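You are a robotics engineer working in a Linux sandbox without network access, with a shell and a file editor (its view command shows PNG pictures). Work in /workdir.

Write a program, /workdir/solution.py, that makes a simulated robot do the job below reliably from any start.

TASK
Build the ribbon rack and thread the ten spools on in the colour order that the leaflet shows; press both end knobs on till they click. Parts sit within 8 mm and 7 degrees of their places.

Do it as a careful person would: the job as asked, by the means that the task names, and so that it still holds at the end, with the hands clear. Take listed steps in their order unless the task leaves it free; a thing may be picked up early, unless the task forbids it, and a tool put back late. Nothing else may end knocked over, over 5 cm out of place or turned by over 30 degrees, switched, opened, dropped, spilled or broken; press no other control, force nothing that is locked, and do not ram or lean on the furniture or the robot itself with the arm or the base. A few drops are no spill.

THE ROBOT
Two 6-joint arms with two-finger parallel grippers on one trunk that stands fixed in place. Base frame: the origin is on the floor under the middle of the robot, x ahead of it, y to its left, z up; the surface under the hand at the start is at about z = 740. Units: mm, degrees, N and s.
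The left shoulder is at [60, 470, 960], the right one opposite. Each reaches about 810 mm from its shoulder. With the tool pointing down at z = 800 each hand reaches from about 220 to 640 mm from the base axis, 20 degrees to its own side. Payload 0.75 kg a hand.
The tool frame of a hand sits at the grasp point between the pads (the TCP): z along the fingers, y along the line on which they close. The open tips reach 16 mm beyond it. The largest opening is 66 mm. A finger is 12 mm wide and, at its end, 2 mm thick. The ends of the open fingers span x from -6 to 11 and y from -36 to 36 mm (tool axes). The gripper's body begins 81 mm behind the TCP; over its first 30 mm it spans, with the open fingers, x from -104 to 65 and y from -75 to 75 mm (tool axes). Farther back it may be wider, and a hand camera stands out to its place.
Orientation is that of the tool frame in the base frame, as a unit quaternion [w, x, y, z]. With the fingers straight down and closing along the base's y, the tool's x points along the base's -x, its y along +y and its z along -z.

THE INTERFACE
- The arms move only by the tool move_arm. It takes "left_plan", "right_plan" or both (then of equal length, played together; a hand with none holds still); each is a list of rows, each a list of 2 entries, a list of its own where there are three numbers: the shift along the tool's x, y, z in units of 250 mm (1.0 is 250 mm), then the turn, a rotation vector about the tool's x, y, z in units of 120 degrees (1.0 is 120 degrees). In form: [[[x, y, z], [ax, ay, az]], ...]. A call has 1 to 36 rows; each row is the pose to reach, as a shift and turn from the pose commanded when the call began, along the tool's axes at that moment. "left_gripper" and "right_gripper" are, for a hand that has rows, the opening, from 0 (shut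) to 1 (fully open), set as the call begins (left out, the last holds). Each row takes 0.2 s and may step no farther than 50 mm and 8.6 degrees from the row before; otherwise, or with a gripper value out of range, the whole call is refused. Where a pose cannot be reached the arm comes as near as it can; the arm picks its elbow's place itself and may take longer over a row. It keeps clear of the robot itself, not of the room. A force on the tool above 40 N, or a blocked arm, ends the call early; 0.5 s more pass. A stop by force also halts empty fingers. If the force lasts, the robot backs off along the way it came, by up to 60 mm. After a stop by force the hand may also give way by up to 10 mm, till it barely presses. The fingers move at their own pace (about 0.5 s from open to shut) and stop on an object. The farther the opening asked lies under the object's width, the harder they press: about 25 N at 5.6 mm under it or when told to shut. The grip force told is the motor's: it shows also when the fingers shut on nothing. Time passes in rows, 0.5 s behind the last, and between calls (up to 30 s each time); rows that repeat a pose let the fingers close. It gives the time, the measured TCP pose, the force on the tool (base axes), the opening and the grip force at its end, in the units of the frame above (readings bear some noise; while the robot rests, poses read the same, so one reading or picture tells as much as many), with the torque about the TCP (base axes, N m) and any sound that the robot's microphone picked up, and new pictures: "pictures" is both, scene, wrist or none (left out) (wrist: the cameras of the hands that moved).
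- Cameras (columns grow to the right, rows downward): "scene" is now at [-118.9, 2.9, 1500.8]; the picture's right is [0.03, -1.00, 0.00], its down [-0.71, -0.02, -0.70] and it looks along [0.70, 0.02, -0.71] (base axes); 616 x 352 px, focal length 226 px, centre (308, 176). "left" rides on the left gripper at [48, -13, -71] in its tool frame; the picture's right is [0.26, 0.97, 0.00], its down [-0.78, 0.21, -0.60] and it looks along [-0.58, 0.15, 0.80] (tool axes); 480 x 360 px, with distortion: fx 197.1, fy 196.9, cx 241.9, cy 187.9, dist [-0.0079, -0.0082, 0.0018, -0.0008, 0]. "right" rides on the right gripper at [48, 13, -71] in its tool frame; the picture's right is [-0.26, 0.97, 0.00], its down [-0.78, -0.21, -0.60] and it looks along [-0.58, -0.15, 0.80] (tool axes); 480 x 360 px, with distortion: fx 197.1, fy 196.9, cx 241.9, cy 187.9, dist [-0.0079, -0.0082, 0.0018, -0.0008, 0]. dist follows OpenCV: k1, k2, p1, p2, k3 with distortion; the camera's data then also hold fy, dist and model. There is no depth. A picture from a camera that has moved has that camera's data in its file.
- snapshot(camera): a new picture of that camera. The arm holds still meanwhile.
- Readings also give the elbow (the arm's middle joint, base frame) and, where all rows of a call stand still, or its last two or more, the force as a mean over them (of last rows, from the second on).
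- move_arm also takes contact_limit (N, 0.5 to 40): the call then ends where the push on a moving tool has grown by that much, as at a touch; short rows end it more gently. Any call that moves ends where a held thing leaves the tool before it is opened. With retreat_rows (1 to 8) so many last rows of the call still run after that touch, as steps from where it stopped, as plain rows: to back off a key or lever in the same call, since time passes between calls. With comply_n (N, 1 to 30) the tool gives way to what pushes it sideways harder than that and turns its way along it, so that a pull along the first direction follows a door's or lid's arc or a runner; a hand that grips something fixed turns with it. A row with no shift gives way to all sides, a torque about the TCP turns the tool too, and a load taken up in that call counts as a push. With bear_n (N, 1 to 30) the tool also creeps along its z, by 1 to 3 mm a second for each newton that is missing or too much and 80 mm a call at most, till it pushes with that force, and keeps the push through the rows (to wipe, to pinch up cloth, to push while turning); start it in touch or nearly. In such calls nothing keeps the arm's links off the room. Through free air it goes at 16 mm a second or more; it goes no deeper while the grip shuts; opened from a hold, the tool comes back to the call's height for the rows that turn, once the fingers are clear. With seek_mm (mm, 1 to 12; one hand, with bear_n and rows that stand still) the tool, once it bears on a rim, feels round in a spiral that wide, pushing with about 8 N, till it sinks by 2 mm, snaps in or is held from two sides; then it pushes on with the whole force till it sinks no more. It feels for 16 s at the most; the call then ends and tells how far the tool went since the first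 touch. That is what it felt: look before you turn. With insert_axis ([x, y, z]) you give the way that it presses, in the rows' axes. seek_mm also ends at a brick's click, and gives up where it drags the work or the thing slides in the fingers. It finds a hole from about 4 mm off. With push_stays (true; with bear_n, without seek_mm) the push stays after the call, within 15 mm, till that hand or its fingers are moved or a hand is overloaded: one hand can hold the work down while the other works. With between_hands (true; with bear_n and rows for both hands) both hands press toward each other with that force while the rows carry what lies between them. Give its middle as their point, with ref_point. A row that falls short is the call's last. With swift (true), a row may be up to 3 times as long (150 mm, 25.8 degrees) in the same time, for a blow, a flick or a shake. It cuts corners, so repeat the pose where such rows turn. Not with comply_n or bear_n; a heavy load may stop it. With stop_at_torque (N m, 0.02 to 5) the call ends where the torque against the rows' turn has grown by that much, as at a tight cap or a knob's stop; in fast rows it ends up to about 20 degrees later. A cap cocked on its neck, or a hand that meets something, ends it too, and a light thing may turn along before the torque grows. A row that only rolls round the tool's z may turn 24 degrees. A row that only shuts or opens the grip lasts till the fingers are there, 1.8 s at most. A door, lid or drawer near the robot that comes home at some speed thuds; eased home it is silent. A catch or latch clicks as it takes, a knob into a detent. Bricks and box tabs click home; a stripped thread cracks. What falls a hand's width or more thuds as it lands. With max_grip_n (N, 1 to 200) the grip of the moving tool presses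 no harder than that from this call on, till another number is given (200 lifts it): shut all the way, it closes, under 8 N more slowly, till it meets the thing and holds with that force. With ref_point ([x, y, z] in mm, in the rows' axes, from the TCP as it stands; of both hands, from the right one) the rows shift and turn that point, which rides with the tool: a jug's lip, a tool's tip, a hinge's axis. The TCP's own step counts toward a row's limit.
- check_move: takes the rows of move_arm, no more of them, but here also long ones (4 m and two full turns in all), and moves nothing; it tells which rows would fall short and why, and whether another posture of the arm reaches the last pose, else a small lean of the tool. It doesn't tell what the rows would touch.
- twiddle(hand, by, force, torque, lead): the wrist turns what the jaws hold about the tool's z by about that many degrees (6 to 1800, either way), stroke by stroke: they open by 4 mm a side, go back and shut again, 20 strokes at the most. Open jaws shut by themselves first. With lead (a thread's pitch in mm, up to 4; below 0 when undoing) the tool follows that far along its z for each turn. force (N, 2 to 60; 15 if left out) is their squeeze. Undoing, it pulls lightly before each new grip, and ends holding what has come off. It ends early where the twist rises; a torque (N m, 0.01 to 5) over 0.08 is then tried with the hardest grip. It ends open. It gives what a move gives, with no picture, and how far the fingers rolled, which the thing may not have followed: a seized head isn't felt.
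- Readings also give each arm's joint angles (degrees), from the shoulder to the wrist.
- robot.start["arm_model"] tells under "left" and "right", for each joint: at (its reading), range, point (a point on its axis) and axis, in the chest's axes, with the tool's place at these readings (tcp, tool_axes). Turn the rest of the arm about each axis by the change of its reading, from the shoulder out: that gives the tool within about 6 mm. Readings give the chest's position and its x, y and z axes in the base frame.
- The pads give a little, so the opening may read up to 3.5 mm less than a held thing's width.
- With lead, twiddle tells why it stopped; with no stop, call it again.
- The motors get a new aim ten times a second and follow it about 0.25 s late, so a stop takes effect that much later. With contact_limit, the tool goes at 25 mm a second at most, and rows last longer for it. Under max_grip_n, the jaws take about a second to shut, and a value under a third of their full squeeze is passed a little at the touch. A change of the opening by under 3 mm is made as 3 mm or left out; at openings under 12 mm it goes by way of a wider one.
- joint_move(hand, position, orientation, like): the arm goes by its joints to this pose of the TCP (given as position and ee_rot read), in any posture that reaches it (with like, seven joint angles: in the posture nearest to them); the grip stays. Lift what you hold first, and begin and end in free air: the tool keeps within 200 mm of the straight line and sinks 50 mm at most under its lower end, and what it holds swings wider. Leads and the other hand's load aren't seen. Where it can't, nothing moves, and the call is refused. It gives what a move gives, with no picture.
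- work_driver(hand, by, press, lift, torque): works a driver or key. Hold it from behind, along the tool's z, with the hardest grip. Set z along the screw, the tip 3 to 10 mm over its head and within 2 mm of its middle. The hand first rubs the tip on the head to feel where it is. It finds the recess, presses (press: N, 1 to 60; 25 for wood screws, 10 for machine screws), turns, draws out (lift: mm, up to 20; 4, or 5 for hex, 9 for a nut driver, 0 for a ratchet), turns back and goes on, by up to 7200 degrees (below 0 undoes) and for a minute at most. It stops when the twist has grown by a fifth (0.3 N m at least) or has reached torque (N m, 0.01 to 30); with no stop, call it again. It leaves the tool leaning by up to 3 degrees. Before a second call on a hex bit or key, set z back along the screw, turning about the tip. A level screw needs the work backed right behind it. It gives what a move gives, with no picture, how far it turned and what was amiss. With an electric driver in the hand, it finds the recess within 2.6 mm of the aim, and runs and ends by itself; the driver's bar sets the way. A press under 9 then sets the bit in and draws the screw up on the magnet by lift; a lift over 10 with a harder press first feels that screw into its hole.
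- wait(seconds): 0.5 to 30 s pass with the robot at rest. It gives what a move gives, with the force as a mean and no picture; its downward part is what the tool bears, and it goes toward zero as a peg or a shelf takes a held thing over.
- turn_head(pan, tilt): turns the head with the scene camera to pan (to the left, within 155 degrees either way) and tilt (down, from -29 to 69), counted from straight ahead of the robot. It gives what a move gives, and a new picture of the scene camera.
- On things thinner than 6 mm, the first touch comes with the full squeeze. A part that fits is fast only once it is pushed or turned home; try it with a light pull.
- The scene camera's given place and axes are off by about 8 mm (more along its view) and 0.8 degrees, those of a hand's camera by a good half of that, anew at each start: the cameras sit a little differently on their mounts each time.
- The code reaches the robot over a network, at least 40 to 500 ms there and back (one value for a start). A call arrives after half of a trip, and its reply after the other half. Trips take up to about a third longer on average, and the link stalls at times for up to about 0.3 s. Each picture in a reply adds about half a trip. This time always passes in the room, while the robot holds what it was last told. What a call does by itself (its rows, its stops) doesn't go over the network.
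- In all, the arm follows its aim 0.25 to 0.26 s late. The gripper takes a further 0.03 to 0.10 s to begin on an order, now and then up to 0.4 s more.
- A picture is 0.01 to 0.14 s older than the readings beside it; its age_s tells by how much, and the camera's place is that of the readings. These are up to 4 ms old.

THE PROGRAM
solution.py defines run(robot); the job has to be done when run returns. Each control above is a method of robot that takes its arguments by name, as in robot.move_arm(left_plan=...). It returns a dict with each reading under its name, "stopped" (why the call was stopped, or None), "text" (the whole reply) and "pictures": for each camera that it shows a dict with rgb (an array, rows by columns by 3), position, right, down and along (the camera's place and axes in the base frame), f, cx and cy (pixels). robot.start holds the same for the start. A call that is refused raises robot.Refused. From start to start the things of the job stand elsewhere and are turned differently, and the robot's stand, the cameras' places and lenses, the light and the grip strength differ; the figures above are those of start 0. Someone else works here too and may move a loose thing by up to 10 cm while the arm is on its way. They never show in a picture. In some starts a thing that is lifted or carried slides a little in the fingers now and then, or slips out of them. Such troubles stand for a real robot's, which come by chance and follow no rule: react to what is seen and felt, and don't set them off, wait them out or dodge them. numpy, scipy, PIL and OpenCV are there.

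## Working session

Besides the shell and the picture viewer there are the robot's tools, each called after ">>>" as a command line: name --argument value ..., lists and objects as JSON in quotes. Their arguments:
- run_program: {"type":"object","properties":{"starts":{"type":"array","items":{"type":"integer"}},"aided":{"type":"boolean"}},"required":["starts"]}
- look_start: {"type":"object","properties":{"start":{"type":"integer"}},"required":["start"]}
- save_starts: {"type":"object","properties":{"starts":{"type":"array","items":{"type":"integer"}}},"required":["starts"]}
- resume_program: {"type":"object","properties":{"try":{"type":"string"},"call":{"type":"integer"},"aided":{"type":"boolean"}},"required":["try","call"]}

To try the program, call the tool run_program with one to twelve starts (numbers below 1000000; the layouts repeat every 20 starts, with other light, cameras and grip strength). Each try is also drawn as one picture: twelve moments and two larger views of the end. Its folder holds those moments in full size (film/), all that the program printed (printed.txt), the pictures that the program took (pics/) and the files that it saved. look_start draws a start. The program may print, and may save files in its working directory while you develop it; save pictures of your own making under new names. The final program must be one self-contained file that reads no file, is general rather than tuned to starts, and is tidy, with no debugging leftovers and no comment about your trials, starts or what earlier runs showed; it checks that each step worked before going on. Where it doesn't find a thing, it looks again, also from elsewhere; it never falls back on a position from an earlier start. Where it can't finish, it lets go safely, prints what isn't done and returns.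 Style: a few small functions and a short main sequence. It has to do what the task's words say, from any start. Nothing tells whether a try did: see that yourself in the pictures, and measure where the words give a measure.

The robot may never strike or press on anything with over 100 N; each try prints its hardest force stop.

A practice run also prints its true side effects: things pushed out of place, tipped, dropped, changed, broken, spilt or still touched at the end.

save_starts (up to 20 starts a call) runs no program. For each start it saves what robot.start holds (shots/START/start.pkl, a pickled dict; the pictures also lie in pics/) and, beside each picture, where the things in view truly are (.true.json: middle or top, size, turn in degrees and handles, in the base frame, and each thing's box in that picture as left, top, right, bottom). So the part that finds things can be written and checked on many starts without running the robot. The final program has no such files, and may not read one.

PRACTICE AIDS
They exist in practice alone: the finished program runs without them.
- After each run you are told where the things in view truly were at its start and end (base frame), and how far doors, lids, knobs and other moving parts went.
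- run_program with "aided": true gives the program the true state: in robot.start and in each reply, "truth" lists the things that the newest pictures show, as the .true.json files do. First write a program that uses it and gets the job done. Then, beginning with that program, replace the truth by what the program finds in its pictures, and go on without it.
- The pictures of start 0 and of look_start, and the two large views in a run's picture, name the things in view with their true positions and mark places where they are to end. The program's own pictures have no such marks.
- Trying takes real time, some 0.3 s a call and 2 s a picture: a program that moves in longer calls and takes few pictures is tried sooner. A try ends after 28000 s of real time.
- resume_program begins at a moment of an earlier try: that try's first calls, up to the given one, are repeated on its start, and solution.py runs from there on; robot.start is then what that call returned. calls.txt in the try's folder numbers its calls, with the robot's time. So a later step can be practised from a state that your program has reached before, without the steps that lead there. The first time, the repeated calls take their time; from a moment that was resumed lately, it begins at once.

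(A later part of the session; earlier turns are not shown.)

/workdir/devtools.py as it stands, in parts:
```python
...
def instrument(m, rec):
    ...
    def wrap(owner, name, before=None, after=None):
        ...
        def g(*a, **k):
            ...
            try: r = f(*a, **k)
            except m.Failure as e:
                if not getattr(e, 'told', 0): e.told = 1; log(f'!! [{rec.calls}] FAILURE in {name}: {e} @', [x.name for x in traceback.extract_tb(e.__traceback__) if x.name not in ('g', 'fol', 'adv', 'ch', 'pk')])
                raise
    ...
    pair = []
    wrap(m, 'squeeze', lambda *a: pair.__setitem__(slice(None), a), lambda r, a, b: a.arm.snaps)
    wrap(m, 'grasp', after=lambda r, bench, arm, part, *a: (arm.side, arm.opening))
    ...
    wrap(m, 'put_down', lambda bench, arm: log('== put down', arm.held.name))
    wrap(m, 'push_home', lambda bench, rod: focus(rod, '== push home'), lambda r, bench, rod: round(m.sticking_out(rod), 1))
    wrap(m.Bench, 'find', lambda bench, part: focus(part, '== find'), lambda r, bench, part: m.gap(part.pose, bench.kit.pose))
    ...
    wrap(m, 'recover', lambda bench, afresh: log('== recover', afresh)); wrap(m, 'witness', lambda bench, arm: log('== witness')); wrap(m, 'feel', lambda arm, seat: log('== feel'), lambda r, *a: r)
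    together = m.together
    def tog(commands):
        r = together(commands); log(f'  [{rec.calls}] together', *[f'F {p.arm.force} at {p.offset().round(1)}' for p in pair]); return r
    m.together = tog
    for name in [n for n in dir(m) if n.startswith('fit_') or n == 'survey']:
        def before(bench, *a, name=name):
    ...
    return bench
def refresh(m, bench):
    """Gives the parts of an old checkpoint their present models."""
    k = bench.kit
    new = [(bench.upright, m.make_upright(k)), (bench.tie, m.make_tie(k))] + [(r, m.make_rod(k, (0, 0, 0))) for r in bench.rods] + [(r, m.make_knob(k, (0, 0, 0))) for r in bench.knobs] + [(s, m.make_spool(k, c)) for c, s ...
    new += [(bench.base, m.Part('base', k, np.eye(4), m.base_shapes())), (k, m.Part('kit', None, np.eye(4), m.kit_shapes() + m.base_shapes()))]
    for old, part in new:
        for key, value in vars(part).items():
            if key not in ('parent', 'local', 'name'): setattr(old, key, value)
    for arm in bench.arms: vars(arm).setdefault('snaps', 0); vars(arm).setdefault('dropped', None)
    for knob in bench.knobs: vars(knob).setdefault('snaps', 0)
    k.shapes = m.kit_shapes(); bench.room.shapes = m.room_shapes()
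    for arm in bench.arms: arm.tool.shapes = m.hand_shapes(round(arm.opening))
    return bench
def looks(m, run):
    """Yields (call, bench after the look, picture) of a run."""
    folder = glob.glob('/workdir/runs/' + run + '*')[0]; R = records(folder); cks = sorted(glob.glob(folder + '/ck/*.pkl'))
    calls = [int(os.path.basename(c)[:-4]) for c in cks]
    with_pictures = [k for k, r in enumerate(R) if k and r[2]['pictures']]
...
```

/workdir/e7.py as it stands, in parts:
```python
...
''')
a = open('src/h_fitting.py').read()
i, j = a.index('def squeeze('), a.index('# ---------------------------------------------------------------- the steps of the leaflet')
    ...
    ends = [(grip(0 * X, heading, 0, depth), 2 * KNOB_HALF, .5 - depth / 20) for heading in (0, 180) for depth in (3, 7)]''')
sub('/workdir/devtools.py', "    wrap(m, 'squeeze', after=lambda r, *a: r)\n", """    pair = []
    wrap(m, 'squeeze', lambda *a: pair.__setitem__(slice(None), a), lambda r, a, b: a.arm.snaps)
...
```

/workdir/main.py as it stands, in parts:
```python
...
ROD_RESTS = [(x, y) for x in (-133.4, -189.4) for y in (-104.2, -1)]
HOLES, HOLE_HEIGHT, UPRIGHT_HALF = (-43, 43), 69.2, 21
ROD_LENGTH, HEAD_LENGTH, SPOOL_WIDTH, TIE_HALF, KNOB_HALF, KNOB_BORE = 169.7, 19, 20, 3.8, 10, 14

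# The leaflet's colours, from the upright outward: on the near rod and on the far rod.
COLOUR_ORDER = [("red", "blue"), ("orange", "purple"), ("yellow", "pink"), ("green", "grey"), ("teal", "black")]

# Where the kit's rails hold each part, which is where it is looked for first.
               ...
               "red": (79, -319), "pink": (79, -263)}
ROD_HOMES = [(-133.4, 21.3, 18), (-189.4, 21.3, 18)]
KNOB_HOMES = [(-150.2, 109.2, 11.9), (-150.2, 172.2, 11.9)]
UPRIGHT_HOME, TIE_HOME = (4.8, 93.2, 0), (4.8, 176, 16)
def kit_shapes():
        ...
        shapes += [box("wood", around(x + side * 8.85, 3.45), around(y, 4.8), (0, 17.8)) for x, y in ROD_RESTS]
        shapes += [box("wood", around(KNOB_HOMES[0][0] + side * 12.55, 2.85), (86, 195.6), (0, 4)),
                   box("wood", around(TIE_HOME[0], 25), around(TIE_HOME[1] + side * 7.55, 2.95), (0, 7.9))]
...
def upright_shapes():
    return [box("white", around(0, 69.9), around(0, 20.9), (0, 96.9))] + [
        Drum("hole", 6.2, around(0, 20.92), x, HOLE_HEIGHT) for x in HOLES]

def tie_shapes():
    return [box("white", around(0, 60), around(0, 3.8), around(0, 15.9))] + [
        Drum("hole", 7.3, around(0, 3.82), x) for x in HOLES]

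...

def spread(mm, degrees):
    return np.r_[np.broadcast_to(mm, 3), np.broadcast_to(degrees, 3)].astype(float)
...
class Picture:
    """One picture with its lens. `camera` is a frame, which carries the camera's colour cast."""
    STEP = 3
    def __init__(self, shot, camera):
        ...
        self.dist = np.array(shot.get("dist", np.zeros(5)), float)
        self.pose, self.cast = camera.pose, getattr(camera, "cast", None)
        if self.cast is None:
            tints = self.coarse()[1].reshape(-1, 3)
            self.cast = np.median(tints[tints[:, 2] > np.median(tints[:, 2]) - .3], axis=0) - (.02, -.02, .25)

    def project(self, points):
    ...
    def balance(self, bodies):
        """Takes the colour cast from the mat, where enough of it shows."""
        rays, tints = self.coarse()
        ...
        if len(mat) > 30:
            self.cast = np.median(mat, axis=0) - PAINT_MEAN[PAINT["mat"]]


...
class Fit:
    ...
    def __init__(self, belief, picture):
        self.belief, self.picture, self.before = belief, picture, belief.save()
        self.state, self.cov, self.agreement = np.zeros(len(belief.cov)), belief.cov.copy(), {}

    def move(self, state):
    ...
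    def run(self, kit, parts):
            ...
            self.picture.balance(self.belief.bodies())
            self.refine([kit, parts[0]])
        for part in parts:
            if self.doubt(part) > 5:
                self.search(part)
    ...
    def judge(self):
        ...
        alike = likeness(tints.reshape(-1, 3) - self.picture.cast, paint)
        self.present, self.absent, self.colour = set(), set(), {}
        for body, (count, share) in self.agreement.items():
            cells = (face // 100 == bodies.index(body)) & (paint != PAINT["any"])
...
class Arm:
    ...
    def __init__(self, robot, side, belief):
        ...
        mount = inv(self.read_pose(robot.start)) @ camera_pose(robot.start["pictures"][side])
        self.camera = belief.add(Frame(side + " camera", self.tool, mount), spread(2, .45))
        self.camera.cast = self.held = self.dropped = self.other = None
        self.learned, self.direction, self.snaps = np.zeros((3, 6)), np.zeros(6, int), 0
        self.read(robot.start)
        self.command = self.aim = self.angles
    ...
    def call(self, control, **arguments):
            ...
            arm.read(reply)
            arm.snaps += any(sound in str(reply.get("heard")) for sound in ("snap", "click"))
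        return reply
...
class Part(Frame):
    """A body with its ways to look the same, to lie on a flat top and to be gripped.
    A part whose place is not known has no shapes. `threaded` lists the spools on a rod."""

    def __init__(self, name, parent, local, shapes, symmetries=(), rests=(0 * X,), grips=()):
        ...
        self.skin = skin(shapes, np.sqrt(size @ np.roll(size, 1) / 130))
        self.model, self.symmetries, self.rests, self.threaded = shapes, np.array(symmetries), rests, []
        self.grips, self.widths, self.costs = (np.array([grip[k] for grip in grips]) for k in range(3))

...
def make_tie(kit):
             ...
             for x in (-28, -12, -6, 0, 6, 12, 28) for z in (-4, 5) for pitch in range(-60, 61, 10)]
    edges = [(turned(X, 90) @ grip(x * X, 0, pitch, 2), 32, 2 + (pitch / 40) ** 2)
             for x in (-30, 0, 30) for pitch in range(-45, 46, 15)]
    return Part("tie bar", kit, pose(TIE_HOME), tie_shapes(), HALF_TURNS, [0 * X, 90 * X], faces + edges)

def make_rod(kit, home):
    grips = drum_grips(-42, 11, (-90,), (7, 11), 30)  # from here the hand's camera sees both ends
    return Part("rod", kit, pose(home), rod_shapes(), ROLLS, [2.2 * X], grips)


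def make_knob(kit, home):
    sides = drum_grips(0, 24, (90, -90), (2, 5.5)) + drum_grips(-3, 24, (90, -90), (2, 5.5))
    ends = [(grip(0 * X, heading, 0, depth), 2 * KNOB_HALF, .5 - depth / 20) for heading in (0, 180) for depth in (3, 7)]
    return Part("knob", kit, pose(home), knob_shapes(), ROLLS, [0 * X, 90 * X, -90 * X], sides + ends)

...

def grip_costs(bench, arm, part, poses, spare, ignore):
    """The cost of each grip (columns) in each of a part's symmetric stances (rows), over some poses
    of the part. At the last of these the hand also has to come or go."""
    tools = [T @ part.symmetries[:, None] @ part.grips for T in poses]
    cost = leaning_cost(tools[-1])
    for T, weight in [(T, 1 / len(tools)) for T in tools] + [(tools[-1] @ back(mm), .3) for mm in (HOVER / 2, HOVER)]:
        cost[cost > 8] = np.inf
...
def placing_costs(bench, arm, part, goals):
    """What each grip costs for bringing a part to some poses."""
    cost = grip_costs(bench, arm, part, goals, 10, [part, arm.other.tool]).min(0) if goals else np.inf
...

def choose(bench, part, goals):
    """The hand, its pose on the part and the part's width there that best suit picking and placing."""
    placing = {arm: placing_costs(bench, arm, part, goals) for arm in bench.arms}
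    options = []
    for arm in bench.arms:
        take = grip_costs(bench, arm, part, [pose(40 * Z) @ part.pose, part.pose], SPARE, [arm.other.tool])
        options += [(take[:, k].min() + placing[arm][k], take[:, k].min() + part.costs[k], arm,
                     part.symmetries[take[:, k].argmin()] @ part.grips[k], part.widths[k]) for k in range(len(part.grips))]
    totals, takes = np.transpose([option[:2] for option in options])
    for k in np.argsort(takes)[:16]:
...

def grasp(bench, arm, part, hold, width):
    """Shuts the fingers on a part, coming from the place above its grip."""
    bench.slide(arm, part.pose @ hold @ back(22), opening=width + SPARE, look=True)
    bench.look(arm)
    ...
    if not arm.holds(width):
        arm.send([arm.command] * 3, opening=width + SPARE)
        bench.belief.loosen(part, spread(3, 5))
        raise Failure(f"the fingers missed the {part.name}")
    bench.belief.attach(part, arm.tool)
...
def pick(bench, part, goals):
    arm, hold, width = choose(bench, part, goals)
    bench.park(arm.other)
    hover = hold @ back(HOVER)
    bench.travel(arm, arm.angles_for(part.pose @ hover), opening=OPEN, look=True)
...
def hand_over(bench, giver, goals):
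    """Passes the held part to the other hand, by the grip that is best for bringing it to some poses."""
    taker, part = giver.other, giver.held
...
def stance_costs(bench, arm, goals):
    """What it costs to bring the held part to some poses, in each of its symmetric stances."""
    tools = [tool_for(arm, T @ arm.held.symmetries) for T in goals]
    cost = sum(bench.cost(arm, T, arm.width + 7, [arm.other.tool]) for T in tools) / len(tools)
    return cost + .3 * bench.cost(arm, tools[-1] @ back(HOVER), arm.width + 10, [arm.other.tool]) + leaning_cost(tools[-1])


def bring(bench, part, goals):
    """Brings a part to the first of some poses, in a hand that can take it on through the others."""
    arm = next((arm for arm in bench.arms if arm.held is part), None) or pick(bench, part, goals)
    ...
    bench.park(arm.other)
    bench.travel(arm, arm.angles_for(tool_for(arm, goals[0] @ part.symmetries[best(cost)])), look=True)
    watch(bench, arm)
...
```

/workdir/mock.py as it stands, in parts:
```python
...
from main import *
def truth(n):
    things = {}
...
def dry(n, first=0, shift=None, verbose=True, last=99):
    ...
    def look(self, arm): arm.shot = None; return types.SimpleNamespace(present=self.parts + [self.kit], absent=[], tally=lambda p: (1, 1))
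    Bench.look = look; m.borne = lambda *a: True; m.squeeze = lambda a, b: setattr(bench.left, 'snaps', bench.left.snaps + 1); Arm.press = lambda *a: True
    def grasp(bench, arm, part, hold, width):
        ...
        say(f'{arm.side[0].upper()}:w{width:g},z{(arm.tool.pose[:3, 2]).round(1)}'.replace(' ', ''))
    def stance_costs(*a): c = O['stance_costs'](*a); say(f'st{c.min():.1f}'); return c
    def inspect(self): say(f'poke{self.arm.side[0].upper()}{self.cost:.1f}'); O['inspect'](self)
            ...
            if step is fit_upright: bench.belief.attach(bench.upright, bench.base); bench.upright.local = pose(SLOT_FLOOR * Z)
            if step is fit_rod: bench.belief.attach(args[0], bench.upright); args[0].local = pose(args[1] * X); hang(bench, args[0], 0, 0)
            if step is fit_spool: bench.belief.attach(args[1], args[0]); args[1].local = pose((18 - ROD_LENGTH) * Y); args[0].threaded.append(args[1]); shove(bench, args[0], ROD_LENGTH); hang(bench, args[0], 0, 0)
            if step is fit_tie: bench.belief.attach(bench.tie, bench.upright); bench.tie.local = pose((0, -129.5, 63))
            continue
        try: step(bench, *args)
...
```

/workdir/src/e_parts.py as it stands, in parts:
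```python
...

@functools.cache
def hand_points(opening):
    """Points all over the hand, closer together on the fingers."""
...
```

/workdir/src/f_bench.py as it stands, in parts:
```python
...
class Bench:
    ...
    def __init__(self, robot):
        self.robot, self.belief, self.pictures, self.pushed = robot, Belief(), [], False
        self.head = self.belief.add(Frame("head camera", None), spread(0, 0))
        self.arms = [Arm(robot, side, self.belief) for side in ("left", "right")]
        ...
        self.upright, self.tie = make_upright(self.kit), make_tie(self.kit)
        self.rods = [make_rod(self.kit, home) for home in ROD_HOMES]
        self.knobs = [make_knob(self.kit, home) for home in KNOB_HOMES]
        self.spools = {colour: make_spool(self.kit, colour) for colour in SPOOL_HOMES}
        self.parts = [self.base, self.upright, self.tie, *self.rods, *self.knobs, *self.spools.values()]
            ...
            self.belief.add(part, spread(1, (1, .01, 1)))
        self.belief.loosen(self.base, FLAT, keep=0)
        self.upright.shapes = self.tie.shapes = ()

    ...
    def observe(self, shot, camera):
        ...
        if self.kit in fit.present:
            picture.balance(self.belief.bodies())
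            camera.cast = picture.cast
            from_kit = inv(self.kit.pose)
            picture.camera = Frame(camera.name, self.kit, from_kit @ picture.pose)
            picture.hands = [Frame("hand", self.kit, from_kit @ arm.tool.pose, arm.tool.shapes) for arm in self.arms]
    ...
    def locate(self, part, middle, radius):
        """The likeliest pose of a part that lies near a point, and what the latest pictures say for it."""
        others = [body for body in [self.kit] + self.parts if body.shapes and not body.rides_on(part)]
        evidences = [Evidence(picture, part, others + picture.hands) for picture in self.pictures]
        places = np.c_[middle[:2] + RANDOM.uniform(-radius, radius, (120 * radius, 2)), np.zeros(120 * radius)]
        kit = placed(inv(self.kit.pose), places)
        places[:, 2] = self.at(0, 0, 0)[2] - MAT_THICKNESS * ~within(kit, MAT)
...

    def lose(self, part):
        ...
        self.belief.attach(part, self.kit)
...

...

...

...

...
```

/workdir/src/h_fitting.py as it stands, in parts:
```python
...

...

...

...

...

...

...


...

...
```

```bash
cd /workdir && cp -r src src_036 && cat > p1.py <<'EOF'
from ed import sub
# --- colour cast
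sub('c', '''    """One picture with its lens. `camera` is a frame, which carries the camera's colour cast."""''',
 '''    """One picture with its lens. `camera` is a frame, which carries the colour casts of its earlier pictures."""''')
sub('c', '''        self.pose, self.cast = camera.pose, getattr(camera, "cast", None)
        if self.cast is None:
            tints = self.coarse()[1].reshape(-1, 3)
            self.cast = np.median(tints[tints[:, 2] > np.median(tints[:, 2]) - .3], axis=0) - (.02, -.02, .25)
''', '''        self.pose, self.casts = camera.pose, camera.casts
        tints = self.coarse()[1].reshape(-1, 3)
        bright = tints[tints[:, 2] > np.median(tints[:, 2]) - .3]
        self.cast = np.median(self.casts, axis=0) if self.casts else np.median(bright, axis=0) - (.02, -.02, .25)
''')
sub('c', '''        """Takes the colour cast from the mat, where enough of it shows."""''',
 '''        """Takes the cast from the mat, where enough of it shows. Its hue is the same in all of a camera's pictures."""''')
sub('c', '''            self.cast = np.median(mat, axis=0) - PAINT_MEAN[PAINT["mat"]]
''', '''            self.casts = self.camera.casts + [np.median(mat, axis=0) - PAINT_MEAN[PAINT["mat"]]]
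            self.cast = np.r_[np.median(self.casts, axis=0)[:2], self.casts[-1][2]]
''')
sub('c', '''        self.state, self.cov, self.agreement = np.zeros(len(belief.cov)), belief.cov.copy(), {}
''', '''        self.state = self.result = np.zeros(len(belief.cov))
        self.cov, self.searched = belief.cov.copy(), False
        self.agreement, self.colour, self.present, self.absent = {}, {}, set(), set()
''')
sub('c', '''            self.refine([kit, parts[0]])
        for part in parts:''', '''            self.refine([kit, parts[0]])
        self.picture.balance(self.belief.bodies())
        for part in parts:''')
sub('c', '''        self.present, self.absent, self.colour = set(), set(), {}
        for body''', '''        for body''')
sub('b', '''def spread(mm, degrees):''', '''class Camera(Frame):
    def __init__(self, name, parent, local=np.eye(4)):
        super().__init__(name, parent, local)
        self.casts = []


def spread(mm, degrees):''')
sub('c', '''    """One picture with its lens. `camera` is a frame, which carries the colour casts of its earlier pictures."""''',
 '''    """One picture with its lens and its colour cast."""''')
sub('b', '''class Camera(Frame):
''', '''class Camera(Frame):
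    """A camera's frame, with the colour casts of its pictures so far."""

''')
sub('d', '''belief.add(Frame(side + " camera", self.tool, mount), spread(2, .45))
        self.camera.cast = self.held = self.dropped = self.other = None
        self.learned, self.direction, self.snaps = np.zeros((3, 6)), np.zeros(6, int), 0
''', '''belief.add(Camera(side + " camera", self.tool, mount), spread(2, .45))
        self.other = self.held = self.dropped = self.width = None
        self.learned, self.direction, self.moved = np.zeros((3, 6)), np.zeros(6, int), np.zeros(6, bool)
        self.clicked = False
''')
sub('d', '''arm.snaps += any(''', '''arm.clicked |= any(''')
sub('f', '''Frame("head camera", None)''', '''Camera("head camera", None)''')
sub('f', '''            picture.balance(self.belief.bodies())
            camera.cast = picture.cast
            from_kit = inv(self.kit.pose)
            picture.camera = Frame(camera.name''', '''            camera.casts, from_kit = picture.casts, inv(self.kit.pose)
            picture.camera = Camera(camera.name''')

# --- parts
sub('e', '''    A part whose place is not known has no shapes. `threaded` lists the spools on a rod."""''', '''    A part whose place is not known has no shapes."""''')
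sub('e', '''        self.model, self.symmetries, self.rests, self.threaded = shapes, np.array(symmetries), rests, []
''', '''        self.model, self.symmetries, self.rests = shapes, np.array(symmetries), rests
''')
sub('e', '''def make_rod(kit, home):
    grips = drum_grips(-42, 11, (-90,), (7, 11), 30)  # from here the hand's camera sees both ends
    return Part("rod", kit, pose(home), rod_shapes(), ROLLS, [2.2 * X], grips)


def make_knob(kit, home):
    sides = drum_grips(0, 24, (90, -90), (2, 5.5)) + drum_grips(-3, 24, (90, -90), (2, 5.5))
''', '''class Rod(Part):
    """A rod and its `hole`: the line along which it slides and its spools hang."""

    def __init__(self, kit, side, upright):
        grips = drum_grips(-42, 11, (-90,), (7, 11), 30)  # from here the hand's camera sees both ends
        super().__init__(side + " rod", kit, pose(ROD_HOMES[side]), rod_shapes(), ROLLS, [2.2 * X], grips)
        self.hole = Frame(side + " hole", upright, pose((HOLES[side], 0, HOLE_HEIGHT), ROD_DROOP * X))

    def sticking_out(self):
        """How far the head is from the upright."""
        return self.local[1, 3] - UPRIGHT_HALF

    def along(self, y):
        return (self.pose @ (0, y, 0, 1))[:3]


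def make_knob(kit, side):
    sides = drum_grips(0, 24, (90, -90), (2, 4)) + drum_grips(-3, 24, (90, -90), (2, 4))
''')
sub('e', '''    return Part("knob", kit, pose(home), knob_shapes(), ROLLS, [0 * X, 90 * X, -90 * X], sides + ends)''',
 '''    rests = [0 * X, 90 * X, -90 * X]
    return Part(side + " knob", kit, pose(KNOB_HOMES[side]), knob_shapes(), ROLLS, rests, sides + ends)''')
sub('e', '''grip(x * X, 0, pitch, 2), 32, 2 + (pitch / 40) ** 2)
             for x in (-30, 0, 30) for pitch in range(-45, 46, 15)]''', '''grip(x * X, 0, pitch, depth), 32, 2.5 - depth / 4 + (pitch / 40) ** 2)
             for x in (-30, 0, 30) for depth in (0, 2) for pitch in range(-45, 46, 15)]''')
sub('a', '''HOLES, HOLE_HEIGHT, UPRIGHT_HALF = (-43, 43), 69.2, 21
''', '''HOLES, HOLE_HEIGHT, UPRIGHT_HALF, ROD_DROOP = {"far": 43, "near": -43}, 69.2, 21, .8
''')
sub('a', '''ROD_HOMES = [(-133.4, 21.3, 18), (-189.4, 21.3, 18)]
KNOB_HOMES = [(-150.2, 109.2, 11.9), (-150.2, 172.2, 11.9)]''', '''ROD_HOMES = {"far": (-133.4, 21.3, 18), "near": (-189.4, 21.3, 18)}
KNOB_HOMES = {"far": (-150.2, 109.2, 11.9), "near": (-150.2, 172.2, 11.9)}''')
sub('a', 'KNOB_HOMES[0][0]', 'KNOB_HOMES["far"][0]')
sub('a', 'HOLE_HEIGHT) for x in HOLES]', 'HOLE_HEIGHT) for x in HOLES.values()]')
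sub('a', 'x) for x in HOLES]', 'x) for x in HOLES.values()]')

# --- bench
sub('f', '''        self.robot, self.belief, self.pictures, self.pushed = robot, Belief(), [], False
''', '''        self.robot, self.belief, self.pictures, self.pushed, self.done = robot, Belief(), [], False, set()
''')
sub('f', '''        self.rods = [make_rod(self.kit, home) for home in ROD_HOMES]
        self.knobs = [make_knob(self.kit, home) for home in KNOB_HOMES]
''', '''        self.rods = [Rod(self.kit, side, self.upright) for side in HOLES]
        self.knobs = [make_knob(self.kit, side) for side in HOLES]
''')
sub('f', '''        self.belief.loosen(self.base, FLAT, keep=0)
''', '''        for rod in self.rods:
            self.belief.add(rod.hole, spread((.15, 0, .2), (.4, 0, .6)))
        self.belief.loosen(self.base, FLAT, keep=0)
''')
sub('f', '''        places = np.c_[middle[:2] + RANDOM.uniform(-radius, radius, (120 * radius, 2)), np.zeros(120 * radius)]
''', '''        places = middle + RANDOM.uniform(-radius, radius, (4000 + 100 * radius, 3))
''')
s = open('src/f_bench.py').read()
a, b = s.index('    def lose(self, part):'), s.index('    def touched(self):')
s = s[:a] + '''    def lose(self, part):
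        """Notes that a part is no longer where it was."""
        part.shapes, self.pictures = (), []

    def examine(self, part, T):
        """Takes a closer look at a part that seems to lie at T, to tell how it lies. Tells whether it is there."""
        part.shapes = part.model
        self.belief.put(part, T, spread(3, 3))
        arm, lines = self.nearer(part.middle()), [-Z]
        self.park(arm.other)
        if len(part.rests) > 1:
            for _ in range(3):
                self.view(arm, part.middle(), 180, lines, 30, part)
            self.belief.put(part, self.locate(part, part.pose[:3, 3], 15)[0], spread(2, 3))
        return self.sees(part, arm)

    def find(self, part):
        """Looks for a lost part around where it was, then all over the mat.
        A part of the rack that is found nowhere else is taken to be in the rack after all."""
        parent, local, middle = part.parent, part.local, np.r_[part.middle()[:2], self.at(0, 0, 10)[2]]
        self.belief.attach(part, self.kit)
        everywhere = [self.at(*spot) for spot in OVERVIEW]
        for spots, radius in (([] if self.pictures else [middle] * 2, 170), ([middle] * 3, 170), (everywhere, 450)):
            self.scan(spots)
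            T, score = self.locate(part, middle, radius) if self.pictures else (None, 0)
            if score > .2 and self.examine(part, T):
                self.done.discard(part.name)
                return
            part.shapes = ()
        part.parent, part.shapes = parent, () if parent is self.kit else part.model
        self.belief.put(part, parent.pose @ local, spread((.3, 3, .3), .3))
        raise Failure(f"the {part.name} is nowhere to be seen")

    def confirm(self, part):
        """Makes sure of where a part is. Tells whether that took no further move."""
        arm = next((arm for arm in self.arms if arm.shot), self.nearer(part.middle()))
        if part in self.look(arm).present:
            return True
        self.belief.loosen(part, 4 * FLAT if part.parent is self.kit else spread(12 * Y, 0), axes=pose(part.middle()))
        if part in self.look(arm).present:
            return True
        if not self.sees(part, arm):
            self.lose(part)
            raise Failure(f"the {part.name} is not where it should be")
        return False

''' + s[b:]
open('src/f_bench.py', 'w').write(s)
sub('f', '''        self.belief.loosen(part, 4 * FLAT if part.parent is self.kit else spread(12 * Y, 0), axes=pose(part.middle()))
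''', '''        if part.parent is self.kit:
            self.belief.loosen(part, 4 * FLAT, axes=pose(part.middle()))
        else:
            self.belief.loosen(part, spread(12 * Y, 0))
''')
sub('f', '''            self.belief.loosen(self.upright, spread(0, (.3, 0, 0)))
''', '''            self.belief.loosen(self.upright, spread(0, .3 * X))
        if self.tie.parent is self.upright:
            self.belief.loosen(self.tie, spread((.3, 1.5, .5), (1, .3, 1.5)))
''')

# --- handling: goals come in all stances
sub('g', '''def grip_costs(bench, arm, part, poses, spare, ignore):
    """The cost of each grip (columns) in each of a part's symmetric stances (rows), over some poses
    of the part. At the last of these the hand also has to come or go."""
    tools = [T @ part.symmetries[:, None] @ part.grips for T in poses]
    cost = leaning_cost(tools[-1])
''', '''def askew(stances):
    """The cost of each stance of a part for leaning away from the first one."""
    return 150 * (1 - abs(stances[:, :3, 1] @ stances[0, :3, 1]))


def grip_costs(bench, arm, part, goals, spare, ignore):
    """The cost of each grip (columns) in each stance of a part (rows), over some goals.
    A goal is a pose in all its stances. At the last goal the hand also has to come or go."""
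    tools = [stances[:, None] @ part.grips for stances in goals]
    cost = leaning_cost(tools[-1]) + askew(goals[-1])[:, None]
''')
sub('g', '''    """What each grip costs for bringing a part to some poses."""''', '''    """What each grip costs for bringing a part to some goals."""''')
sub('g', '''    options = []
    for arm in bench.arms:
        take = grip_costs(bench, arm, part, [pose(40 * Z) @ part.pose, part.pose], SPARE, [arm.other.tool])
        options += [(take[:, k].min() + placing[arm][k], take[:, k].min() + part.costs[k], arm,
                     part.symmetries[take[:, k].argmin()] @ part.grips[k], part.widths[k]) for k in range(len(part.grips))]
''', '''    options, stances = [], part.pose @ part.symmetries
    for arm in bench.arms:
        take = grip_costs(bench, arm, part, [pose(40 * Z) @ stances, stances], spare, [arm.other.tool])
        holds = part.symmetries[take.argmin(0)] @ part.grips
        options += zip(take.min(0) + placing[arm], take.min(0) + part.costs, itertools.repeat(arm), holds, part.widths)
''')
sub('g', '''def choose(bench, part, goals):
    """The hand, its pose on the part and the part's width there that best suit picking and placing."""''',
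 '''def choose(bench, part, goals, spare):
    """The hand, its pose on the part and the part's width there that best suit picking and placing."""''')
sub('g', '''def grasp(bench, arm, part, hold, width):
    """Shuts the fingers on a part, coming from the place above its grip."""
    bench.slide(arm, part.pose @ hold @ back(22), opening=width + SPARE, look=True)''',
 '''def grasp(bench, arm, part, hold, width, spare=SPARE):
    """Shuts the fingers on a part, coming from the place above its grip."""
    bench.slide(arm, part.pose @ hold @ back(22), opening=width + spare, look=True)''')
sub('g', '''        arm.send([arm.command] * 3, opening=width + SPARE)
        bench.belief.loosen(part, spread(3, 5))
''', '''        arm.send([arm.command] * 3, opening=width + spare)
        bench.belief.loosen(part, spread(3, 5))
        part.costs = part.costs + RANDOM.uniform(0, 1, len(part.costs))  # so that other grips get their turn
''')
sub('g', '''    arm, hold, width = choose(bench, part, goals)
    bench.park(arm.other)
''', '''    for arm in bench.arms:
        if arm.held:
            put_down(bench, arm)
    try:
        spare = SPARE
        arm, hold, width = choose(bench, part, goals, spare)
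    except Failure:
        spare = SPARE / 2
        arm, hold, width = choose(bench, part, goals, spare)
    bench.park(arm.other)
''')
sub('g', '''    grasp(bench, arm, part, hold, width)
    bench.slide(arm, pose(45''', '''    grasp(bench, arm, part, hold, width, spare)
    bench.slide(arm, pose(45''')
sub('g', '''that is best for bringing it to some poses."""''', '''that is best for bringing it to some goals."""''')
sub('g', '''    """What it costs to bring the held part to some poses, in each of its symmetric stances."""
    tools = [tool_for(arm, T @ arm.held.symmetries) for T in goals]
    cost = sum(bench.cost(arm, T, arm.width + 7, [arm.other.tool]) for T in tools) / len(tools)
    return cost + .3 * bench.cost(arm, tools[-1] @ back(HOVER), arm.width + 10, [arm.other.tool]) + leaning_cost(tools[-1])
''', '''    """What it costs to bring the held part to some goals, in each of their stances."""
    tools = [tool_for(arm, stances) for stances in goals]
    cost = sum(bench.cost(arm, T, arm.width + 7, [arm.other.tool]) for T in tools) / len(tools)
    cost += .3 * bench.cost(arm, tools[-1] @ back(HOVER), arm.width + 10, [arm.other.tool])
    return cost + leaning_cost(tools[-1]) + askew(goals[-1])
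''')
sub('g', '''    """Brings a part to the first of some poses, in''', '''    """Brings a part to the first of some goals, in''')
sub('g', '''goals[0] @ part.symmetries[best(cost)]''', '''goals[0][best(cost)]''')

# --- fitting
sub('h', '''    A part with wide holes may `lean` by some degrees on its way."""

    def __init__(self, part, parent, place, way, lead, depth, play, lean=0):
        self.part, self.parent, self.local, self.lean = part, parent, pose(place), turned(X, lean)
        self.way, self.lead, self.depth, self.play = way, lead * way, depth, play
''', '''    A part with wide holes may take one of several `leans` on its way."""

    def __init__(self, part, parent, place, way, lead, depth, play, leans=(0,)):
        self.part, self.parent, self.local = part, parent, pose(place)
        self.way, self.lead, self.depth, self.play = way, lead * way, depth, play
        self.stances = np.concatenate([turned(X, lean) @ part.symmetries for lean in leans])
''')
sub('h', '''        """The part's poses before the mouth and `end` mm short of the place."""
        return [self.pose(short) @ self.lean for short in (self.depth + 20, end)]

    def stance(self):
        """The symmetric stance that the part is nearest to."""
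        stances = self.lean @ self.part.symmetries
        return stances[np.trace(inv(self.pose() @ stances) @ self.part.pose, axis1=1, axis2=2).argmax()]
''', '''        """The part's stances before the mouth and `end` mm short of the place."""
        return [self.pose(short) @ self.stances for short in (self.depth + 20, end)]

    def stance(self):
        """The stance that the part is nearest to."""
        return self.stances[np.trace(inv(self.pose() @ self.stances) @ self.part.pose, axis1=1, axis2=2).argmax()]
''')
sub('h', '''def enter(bench, arm, seat):
    """Aims the held part at the mouth of its way and leads it in. After a miss it backs off and aims anew."""
    lead_in = min(12, .6 * seat.depth)
''', '''def enter(bench, seat, end):
    """Brings a part to the mouth of its way and leads it in, by an arm that can take it on until it is
    `end` mm short of its seat. After a miss it backs off and aims anew. Returns the arm."""
    arm, lead_in = bring(bench, seat.part, seat.goals(end)), min(12, .6 * seat.depth)
''')
sub('h', '''            if seat.error()[0] < seat.depth - lead_in / 2:
                return
''', '''            if seat.error()[0] < seat.depth - lead_in / 2:
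                return arm
''')
sub('h', '''def insert(bench, seat, end):
    """Leads a part into its way until it is `end` mm short of its seat. Returns the arm, which still holds it."""
    arm = bring(bench, seat.part, seat.goals(end))
    enter(bench, arm, seat)
    short = seat.error()[0]
    feed(arm, tool_for(arm, seat.pose(short) @ seat.stance()), (short - end) * seat.direction(), seat.mouth())
    bench.touched()
    return arm
''', '''def insert(bench, arm, seat, end):
    """Leads the held part on along its way until it is `end` mm short of its seat."""
    short = seat.error()[0]
    feed(arm, tool_for(arm, seat.pose(short) @ seat.stance()), (short - end) * seat.direction(), seat.mouth())
    bench.touched()
''')
s = open('src/h_fitting.py').read()
s = s[:s.index('def squeeze(pusher, anvil):')] + '''def squeeze(pusher, anvil):
    """One hand pushes ever harder while the other holds still against it, until there is a click or a tip slides."""
    stand = anvil.arm.angles

    def lean(force):
        together({pusher.arm: pusher.leaning(force + 2, pusher.arm.angles), anvil.arm: anvil.leaning(force, stand)})

    for force in np.arange(0, 34, 2.5):
        lean(force)
        if anvil.arm.clicked or max(norm(poke.offset()[::2]) for poke in (pusher, anvil)) > 9:
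            break
    lean(0)


# ---------------------------------------------------------------- the steps of the leaflet

def fit_upright(bench):
    seat = Seat(bench.upright, bench.base, SLOT_FLOOR * Z, -Z, 0, BASE_TOP - SLOT_FLOOR, 2)
    arm = enter(bench, seat, 0)
    insert(bench, arm, seat, 0)
    arm.press(6 * seat.direction(), bench.upright.middle())
    if seat.error()[0] > 4:
        withdraw(bench, arm, seat, "jams in the slot")
    deposit(bench, arm, seat)
    let_go(bench, arm)
    bench.confirm(bench.upright)
    if seat.error()[0] > 3 or seat.error()[2] > 3.5:
        raise Failure("the upright is not down in its slot")


def hang(bench, rod, out, doubt, front=-np.inf):
    """Notes that a rod has slid, with its spools, until its head is about `out` mm from the upright.
    Something may have pushed the spools back as far as `front`, counted along the rod from its tip."""
    way, rod.parent = max(out, 0) - rod.sticking_out(), rod.hole
    bench.belief.put(rod, rod.hole.pose @ pose((UPRIGHT_HALF + max(out, 0)) * Y), spread((.01, doubt, .01), .001))
    bench.belief.loosen(rod.hole, spread(0, (.15, 0, .2)))
    spools = [spool for spool in bench.spools.values() if spool.parent is rod.hole]
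    front += rod.local[1, 3] - ROD_LENGTH
    for k, spool in enumerate(sorted(spools, key=lambda spool: spool.local[1, 3])):
        limit = -UPRIGHT_HALF - (len(spools) - k - .5) * SPOOL_WIDTH
        y = min(max(spool.local[1, 3] + way, front + SPOOL_WIDTH / 2), limit)
        slide = 1.5 + min(doubt, limit - y) / 2
        bench.belief.put(spool, rod.hole.pose @ pose((0, y, -SPOOL_PLAY)), spread((.3, slide, .2), (2, .1, 2)))
        front = y + SPOOL_WIDTH / 2


def push_home(bench, rod):
    """Pushes a rod in until its head meets the upright. The rods slide freely, so this is done more than once."""
    arm = bench.left
    if arm.held:
        hand_over(bench, arm, [])
    bench.park(arm.other)
    bench.belief.loosen(rod, spread(3 * Y, 0))
    poke = Poke(bench, arm, rod, HEAD_LENGTH, rod.sticking_out())
    poke.inspect()
    if rod.sticking_out() > 1:
        poke.approach()
        start = poke.tool(4)
        hang(bench, rod, 0, 0)
        left = feed(arm, start, (poke.tool() - start)[:3, 3], rod.along(-60))
        arm.press(-3 * poke.face()[:3, 1], poke.face()[:3, 3])
        arm.relax()
        hang(bench, rod, left - 2, 1.5)
        poke.retreat()
    if rod.sticking_out() > 3:
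        raise Failure(f"the {rod.name} does not go all the way in")


def fit_rod(bench, rod):
    if not rod.rides_on(bench.upright):
        seat = Seat(rod, bench.upright, rod.hole.local[:3, 3] + UPRIGHT_HALF * Y, -Y, ROD_LENGTH, ROD_LENGTH, 2.7)
        arm = enter(bench, seat, 72)
        insert(bench, arm, seat, 72)
        if seat.error()[0] > ROD_LENGTH - 25:
            withdraw(bench, arm, seat, "catches in its hole")
        deposit(bench, arm, seat)
        let_go(bench, arm)
        bench.confirm(rod)
    push_home(bench, rod)


def threaded_depth(bench, arm, seat, rods):
    """Lets the other hand look at some rods, since one that was missed has been pushed back.
    Returns how far the held part is on the rod that it is on the least."""
    for rod in rods:
        hang(bench, rod, rod.sticking_out() + 4, 7, seat.depth - seat.error()[0] - 4)
    bench.view(arm.other, np.mean([rod.along(HEAD_LENGTH + 3) for rod in rods], axis=0), 200, [], 35)
    bench.park(arm.other)
    lead = seat.part.pose @ inv(seat.stance()) @ (*seat.lead, 1)
    return min((inv(rod.pose) @ lead)[1] + ROD_LENGTH for rod in rods)


def thread(bench, seat, rods, slack, least=None):
    """Threads a part on the ends of rods and feels that they bear it. Where a `least` depth is given,
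    that is checked in a picture too. Returns the arm, which is yet to let go."""
    arm, deep = enter(bench, seat, 0), min(seat.depth, 18)
    for depth in (deep, deep - 6):  # drawing back leaves behind a rod that was only pushed along
        advance(arm, seat, seat.depth - depth)
    if borne(arm, slack):
        insert(bench, arm, seat, 0)
        if threaded_depth(bench, arm, seat, rods) > least if least else seat.error()[0] < seat.depth / 2:
            deposit(bench, arm, seat)
            return arm
    for rod in rods:
        hang(bench, rod, max(rod.sticking_out(), deep / 2), deep / 2)
    withdraw(bench, arm, seat, "missed the rod")


def fit_spool(bench, rod, spool):
    if spool.parent is not rod.hole:
        if rod.sticking_out() > 5:
            push_home(bench, rod)
        seat = Seat(spool, rod, (30 - ROD_LENGTH) * Y, Y, SPOOL_WIDTH / 2, 40, 5)
        arm = thread(bench, seat, [rod], SPOOL_PLAY)
        front = seat.depth - SPOOL_WIDTH - seat.error()[0]
        bench.belief.attach(spool, rod.hole)
        for other in bench.spools.values():
            pass
        hang(bench, rod, rod.sticking_out() + .7, 2, front)
        let_go(bench, arm)
    bench.confirm(spool)


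def fit_tie(bench):
    if bench.tie.parent is not bench.upright:
        for rod in bench.rods:
            push_home(bench, rod)
        tips = placed(inv(bench.upright.pose), [rod.along(-ROD_LENGTH) for rod in bench.rods]).mean(0)
        depth = KNOB_BORE + 2 * TIE_HALF + 1
        seat = Seat(bench.tie, bench.upright, tips + (depth - TIE_HALF) * Y, Y, TIE_HALF, depth, 3.5, (0, -6, 6, -12, 12))
        arm = thread(bench, seat, bench.rods, 1.8, 11)
        bench.belief.put(bench.tie, pose(-1.8 * Z) @ bench.tie.pose, spread(1, 1.5))
        let_go(bench, arm)
    bench.confirm(bench.tie)


def fit_knob(bench, rod, knob):
    if knob.parent is not rod:
        push_home(bench, rod)
        seat = Seat(knob, rod, (KNOB_BORE - KNOB_HALF - ROD_LENGTH) * Y, Y, KNOB_HALF, KNOB_BORE, 3.5)
        bench.left.clicked = bench.right.clicked = False
        arm = thread(bench, seat, [rod], 1.5, 7)
        bench.belief.put(knob, pose(-Z) @ seat.pose(max(seat.error()[0], 1)), spread(1, 2))
        let_go(bench, arm)
    bench.confirm(knob)
    press_knob(bench, rod, knob)


def press_knob(bench, rod, knob):
    """Backs the knob with one hand and presses the rod into it with the other."""
    if not bench.left.clicked:
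        pusher, anvil = Poke(bench, bench.left, rod, HEAD_LENGTH, 6), Poke(bench, bench.right, knob, -KNOB_HALF, 5)
        bench.park(pusher.arm)
        anvil.inspect()
        anvil.approach()
        anvil.push(5.5 - rod.sticking_out())
        hang(bench, rod, 5, 2.5)
        pusher.inspect()
        pusher.approach()
        pusher.push(-1)
        squeeze(pusher, anvil)
        hang(bench, rod, 3, 2)
        bench.belief.loosen(knob, spread(1, 2))
        anvil.retreat()
        pusher.retreat()
    if not bench.left.clicked:
        raise Failure(f"the {knob.name} did not click")
    push_home(bench, rod)
'''
open('src/h_fitting.py', 'w').write(s)
sub('a', '''SPOOL_WIDTH, TIE_HALF, KNOB_HALF, KNOB_BORE = 169.7, 19, 20, 3.8, 10, 14
''', '''TIE_HALF, KNOB_HALF, KNOB_BORE = 169.7, 19, 3.8, 10, 14
SPOOL_WIDTH, SPOOL_PLAY = 20, 3.3
''')
EOF
python p1.py && ./build.sh
```

```text
(no output)
```

```bash
cd /workdir && cat > p2.py <<'EOF'
from ed import sub
sub('a', '''# The leaflet's colours, from the upright outward: on the near rod and on the far rod.
COLOUR_ORDER = [("red", "blue"), ("orange", "purple"), ("yellow", "pink"), ("green", "grey"), ("teal", "black")]
''', '''# The leaflet's colours on each rod, from the upright outward.
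COLOUR_ORDER = {"near": ("red", "orange", "yellow", "green", "teal"), "far": ("blue", "purple", "pink", "grey", "black")}
''')
s = open('src/e_parts.py').read()
a, b = s.index('class Rod(Part):'), s.index('def make_knob')
rod = s[a:b]; s = s[:a] + s[b:]
rod = rod.replace('''    """A rod and its `hole`: the line along which it slides and its spools hang."""''', '''    """A rod with the spools and the knob that are meant for it. Its `hole` is the line along which it slides."""''')
rod = rod.replace('''ROD_DROOP * X))
''', '''ROD_DROOP * X))
        self.spools, self.knob = [make_spool(kit, colour) for colour in COLOUR_ORDER[side]], make_knob(kit, side)
''')
s = s.replace('@functools.cache\ndef hand_points', rod + '@functools.cache\ndef hand_points')
open('src/e_parts.py', 'w').write(s)
sub('f', '''        self.knobs = [make_knob(self.kit, side) for side in HOLES]
        self.spools = {colour: make_spool(self.kit, colour) for colour in SPOOL_HOMES}
        self.parts = [self.base, self.upright, self.tie, *self.rods, *self.knobs, *self.spools.values()]
''', '''        self.parts = [self.base, self.upright, self.tie]
        self.parts += [part for rod in self.rods for part in (rod, rod.knob, *rod.spools)]
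''')
sub('h', '''    spools = [spool for spool in bench.spools.values() if spool.parent is rod.hole]
    front += rod.local[1, 3] - ROD_LENGTH
    for k, spool in enumerate(sorted(spools, key=lambda spool: spool.local[1, 3])):
        limit = -UPRIGHT_HALF - (len(spools) - k - .5) * SPOOL_WIDTH
''', '''    front += rod.local[1, 3] - ROD_LENGTH
    for k, spool in reversed(list(enumerate(spool for spool in rod.spools if spool.parent is rod.hole))):
        limit = -UPRIGHT_HALF - (k + .5) * SPOOL_WIDTH
''')
sub('h', '''        front = seat.depth - SPOOL_WIDTH - seat.error()[0]
        bench.belief.attach(spool, rod.hole)
        for other in bench.spools.values():
            pass
        hang(bench, rod, rod.sticking_out() + .7, 2, front)
''', '''        bench.belief.attach(spool, rod.hole)
        hang(bench, rod, rod.sticking_out() + .7, 2)
''')
sub('h', '''def fit_knob(bench, rod, knob):
    if knob.parent is not rod:
        push_home(bench, rod)
        seat = Seat(knob, rod, (KNOB_BORE - KNOB_HALF - ROD_LENGTH) * Y, Y, KNOB_HALF, KNOB_BORE, 3.5)
''', '''def fit_knob(bench, rod):
    knob, depth = rod.knob, KNOB_BORE + 1
    if knob.parent is not rod:
        push_home(bench, rod)
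        seat = Seat(knob, rod, (depth - KNOB_HALF - ROD_LENGTH) * Y, Y, KNOB_HALF, depth, 3.5)
''')
sub('h', 'seat.pose(max(seat.error()[0], 1))', 'seat.pose(max(seat.error()[0], 2))')
s = open('src/z_main.py').read()
s = s[:s.index('def recover(')] + '''def look_over(bench):
    """Looks at the rack from two sides and makes sure of each part that does not show as it should."""
    middle, lines = (bench.base.pose @ (0, -60, 70, 1))[:3], []
    arm = bench.nearer(middle)
    bench.park(arm.other)
    fits = [bench.view(arm, middle, 260, lines, room=50) for _ in range(2)]
    for part in bench.parts:
        seen, missed = (any(part in parts for parts in sets) for sets in zip(*[(f.present, f.absent) for f in fits]))
        if part.rides_on(bench.base) and missed and not seen:
            bench.confirm(part)


def finish(bench):
    for rod in bench.rods:
        push_home(bench, rod)
    look_over(bench)


def recover(bench, afresh):
    """After a failure: notes what has left the fingers, and takes both hands out of the way.
    To start afresh, a held part is laid down."""
    for arm in bench.arms:
        if arm.dropped:
            bench.belief.attach(arm.dropped, bench.kit)
            bench.lose(arm.dropped)
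            arm.dropped = None
        arm.relax()
        bench.back_off(arm)
        if arm.held and afresh:
            put_down(bench, arm)
    bench.touched()


def leaflet(bench):
    """The steps in their order: each one's name, its function and that function's arguments."""
    far, near = bench.rods
    steps = [("kit found", survey), ("upright", fit_upright)] + [(rod.name, fit_rod, rod) for rod in bench.rods]
    steps += [(rod.spools[k].name, fit_spool, rod, rod.spools[k]) for k in range(len(far.spools)) for rod in (near, far)]
    steps += [("tie bar", fit_tie)] + [(rod.knob.name, fit_knob, rod) for rod in bench.rods]
    return steps + [("last check", finish)]


def still_open(bench):
    return [step for step in leaflet(bench) if step[0] not in bench.done]


def attempt(bench, failures):
    """Does the first step that is open, after finding whatever has gone astray."""
    if failures:
        recover(bench, afresh=failures % 2 == 0)
    if "kit found" in bench.done:
        for part in bench.parts:
            if not part.shapes:
                bench.find(part)
        if failures % 2:
            look_over(bench)
    name, step, *arguments = still_open(bench)[0]
    step(bench, *arguments)
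    bench.done.add(name)


def clear_hands(bench):
    for _ in range(3):
        try:
            recover(bench, afresh=True)
            for arm in bench.arms:
                bench.park(arm)
            return
        except TROUBLES as trouble:
            print(f"The hands are not clear yet: {trouble}.")


def run(robot):
    bench, in_a_row, in_all = Bench(robot), 0, 0
    while still_open(bench) and in_a_row < 8 and in_all < 30:
        try:
            attempt(bench, in_a_row)
            in_a_row = 0
        except TROUBLES as trouble:
            print(f"Trouble: {trouble}.")
            in_a_row, in_all = in_a_row + 1, in_all + 1
    clear_hands(bench)
    left = ", ".join(step[0] for step in still_open(bench))
    print(f"Not done: {left}." if left else "The rack is built.")
'''
s = s.replace('ATTEMPTS = 7\n', 'TROUBLES = Failure, ArithmeticError, LookupError, ValueError\n')
open('src/z_main.py', 'w').write(s)

# dev tools
s = open('devtools.py').read()
s = s.replace("round(m.sticking_out(rod), 1)", "round(rod.sticking_out(), 1)").replace("a.arm.snaps", "a.arm.clicked")
s = s.replace('''            except m.Failure as e:
                if not getattr(e, 'told', 0): e.told = 1;''', '''            except Exception as e:
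                if not isinstance(e, m.Failure) and not getattr(e, 'told', 0): traceback.print_exc(file=sys.stdout)
                if not getattr(e, 'told', 0): e.told = 1;''')
s = s.replace("if n.startswith('fit_') or n == 'survey']", "if n.startswith('fit_') or n in ('survey', 'finish')]")
s = s.replace("    together = m.together\n", '''    wrap(m, 'threaded_depth', after=lambda r, bench, arm, seat, rods: (round(r, 1), [round(rod.sticking_out(), 1) for rod in rods], [round(bench.belief.cov[bench.belief.span(rod), bench.belief.span(rod)][1, 1] ** .5, 1) for rod in rods]))
    wrap(m, 'look_over', lambda bench: log('== look over')); wrap(m, 'attempt')
    together = m.together
''')
s = s[:s.index('def refresh(m, bench):')] + '''def refresh(m, bench):
    """Gives the parts of an old checkpoint their present models."""
    import types
    start = pickle.load(open('/workdir/shots/0/start.pkl', 'rb')); new = m.Bench(types.SimpleNamespace(start=start))
    for old, part in zip([bench.kit] + bench.parts, [new.kit] + new.parts):
        for key in ('corners', 'skin', 'model', 'symmetries', 'rests', 'grips', 'widths', 'costs'): setattr(old, key, getattr(part, key))
        if old.shapes: old.shapes = part.shapes or part.model
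    bench.room.shapes = m.room_shapes()
    for arm in bench.arms: arm.tool.shapes = m.hand_shapes(round(arm.opening))
    return bench
def resume(m, robot, path):
    """Runs the main loop from a checkpoint."""
    rec = Recorder(robot); bench = refresh(m, restore(path, rec)); instrument(m, rec)
    make = m.Bench; m.Bench = lambda robot: bench
    for arm in bench.arms: arm.shot = None
    return rec, bench
''' + s[s.index('def looks(m, run):'):]
open('devtools.py', 'w').write(s)
s = open('mock.py').read()
s = s.replace("setattr(bench.left, 'snaps', bench.left.snaps + 1)", "setattr(bench.left, 'clicked', True)")
s = s.replace('''    def grasp(bench, arm, part, hold, width):
        robot.width = width; O['grasp'](bench, arm, part, hold, width); robot.width = 0''', '''    def grasp(bench, arm, part, hold, width, *a):
        robot.width = width; O['grasp'](bench, arm, part, hold, width, *a); robot.width = 0
        if a and a[0] < SPARE: say('TIGHT')
        if NOISE: part.local = part.local @ stepped(NOISE * np.random.normal(size=6) * spread((1, .2, 1), (.7, 1.5, .7)))''')
s = s.replace("def truth(n):", "NOISE = float(os.environ.get('NOISE', 0))\ndef truth(n):")
s = s.replace("say(f'st{c.min():.1f}')", "say(f'st{c.min():.1f}' + (f'/{c.argmin() // 4}' if len(c) == 20 else ''))")
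a, b = s.index("            if step is fit_rod:"), s.index("            continue")
s = s[:a] + '''            if step is fit_rod: args[0].local = pose(21 * Y); hang(bench, args[0], 0, 0)
            if step is fit_spool: args[1].parent = args[0].hole; args[1].local = pose((51 - ROD_LENGTH) * Y); hang(bench, args[0], 0, 0)
            if step is fit_tie:
                bench.belief.attach(bench.tie, bench.upright); bench.tie.local = pose((0, -129.5, 65))
                for rod in bench.rods: hang(bench, rod, 0, 0, 22.6)
''' + s[b:]
open('mock.py', 'w').write(s)
EOF
python p2.py && ./build.sh && export OMP_NUM_THREADS=1 && (timeout 500 python mock.py 9,14,17,19 13 > m1.txt 2>&1 & timeout 500 python mock.py 5,15,10,0 13 > m2.txt 2>&1; wait; cat m1.txt m2.txt)
```

```text
9 tie bar pokeL0.8 pokeL0.8 L:w7.6,z[0.60.-0.8] stinf/0 R:w7.6,z[-0.11.0.1] st4.8/4 (6s)
9 far knob pokeL0.8 L:w24,z[-0.-0.3-1.] stinf R:w24,z[-0.10.7-0.7] st1.5 pokeR2.2 pokeL0.8 pokeL0.8 (9s)
9 near knob pokeL0.8 L:w24,z[0.-0.3-1.] st0.9 FAILURE no free way threaded_depth view
14 tie bar pokeL0.8 pokeL0.8 L:w7.6,z[0.-0.-1.] stinf/0 R:w7.6,z[-0.1.-0.3] st0.7/0 (6s)
14 far knob pokeL0.8 L:w24,z[0.-0.3-1.] stinf R:w24,z[-0.10.8-0.7] st0.9 pokeR1.6 pokeL0.8 pokeL0.8 (9s)
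14 near knob pokeL0.8 L:w24,z[-0.-0.3-1.] st2.1 pokeR1.5 pokeL0.8 pokeL0.8 (9s)
14 last check pokeL0.8 pokeL0.8 (2s)
14 calls 172
17 tie bar pokeL0.8 pokeL0.8 L:w7.6,z[0.-0.-1.] stinf/0 R:w7.6,z[-0.60.7-0.4] st0.9/0 (6s)
17 far knob pokeL0.8 L:w24,z[-0.-0.3-1.] stinf R:w24,z[-0.10.7-0.7] st1.0 pokeR1.6 pokeL0.8 pokeL0.8 (10s)
17 near knob pokeL0.8 L:w24,z[-0.-0.3-1.] st2.1 pokeR1.5 pokeL0.8 pokeL0.8 (9s)
17 last check pokeL0.8 pokeL0.8 (2s)
17 calls 171
19 tie bar pokeL0.8 pokeL0.8 L:w7.6,z[0.5-0.1-0.9] st2.4/1 (6s)
19 far knob pokeL0.8 L:w20,z[-0.30.-1.] stinf R:w24,z[0.31.-0.1] st0.2 pokeR1.5 pokeL0.8 pokeL0.8 (15s)
19 near knob pokeL0.8 L:w24,z[0.-0.-1.] st1.1 pokeR1.4 pokeL0.8 pokeL0.8 (10s)
19 last check pokeL0.8 pokeL0.8 (4s)
19 calls 158
5 tie bar pokeL0.8 pokeL0.8 L:w7.6,z[-0.20.-1.] st0.1/0 (5s)
5 far knob pokeL0.8 L:w24,z[0.0.3-1.] st0.7 FAILURE no hand reaches there threaded_depth view
15 tie bar pokeL0.8 pokeL0.8 L:w32,z[0.0.-1.] stinf/0 R:w32,z[0.1.0.] st3.9/1 (8s)
15 far knob pokeL0.8 L:w24,z[0.0.3-1.] st0.5 FAILURE no free way threaded_depth view
10 tie bar pokeL0.8 pokeL0.8 L:w7.6,z[0.1-0.6-0.8] st0.6/0 FAILURE no free way threaded_depth view
0 tie bar pokeL0.8 pokeL0.8 L:w7.6,z[-0.20.3-0.9] st0.6/0 (7s)
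0 far knob pokeL0.8 L:w20,z[-0.30.-1.] stinf R:w24,z[0.31.-0.1] st0.2 pokeR1.4 pokeL0.8 pokeL0.8 (15s)
0 near knob pokeL0.8 L:w24,z[0.-0.-1.] st0.6 pokeR1.4 pokeL0.8 pokeL0.8 (11s)
0 last check pokeL0.8 pokeL0.8 (4s)
0 calls 163
```

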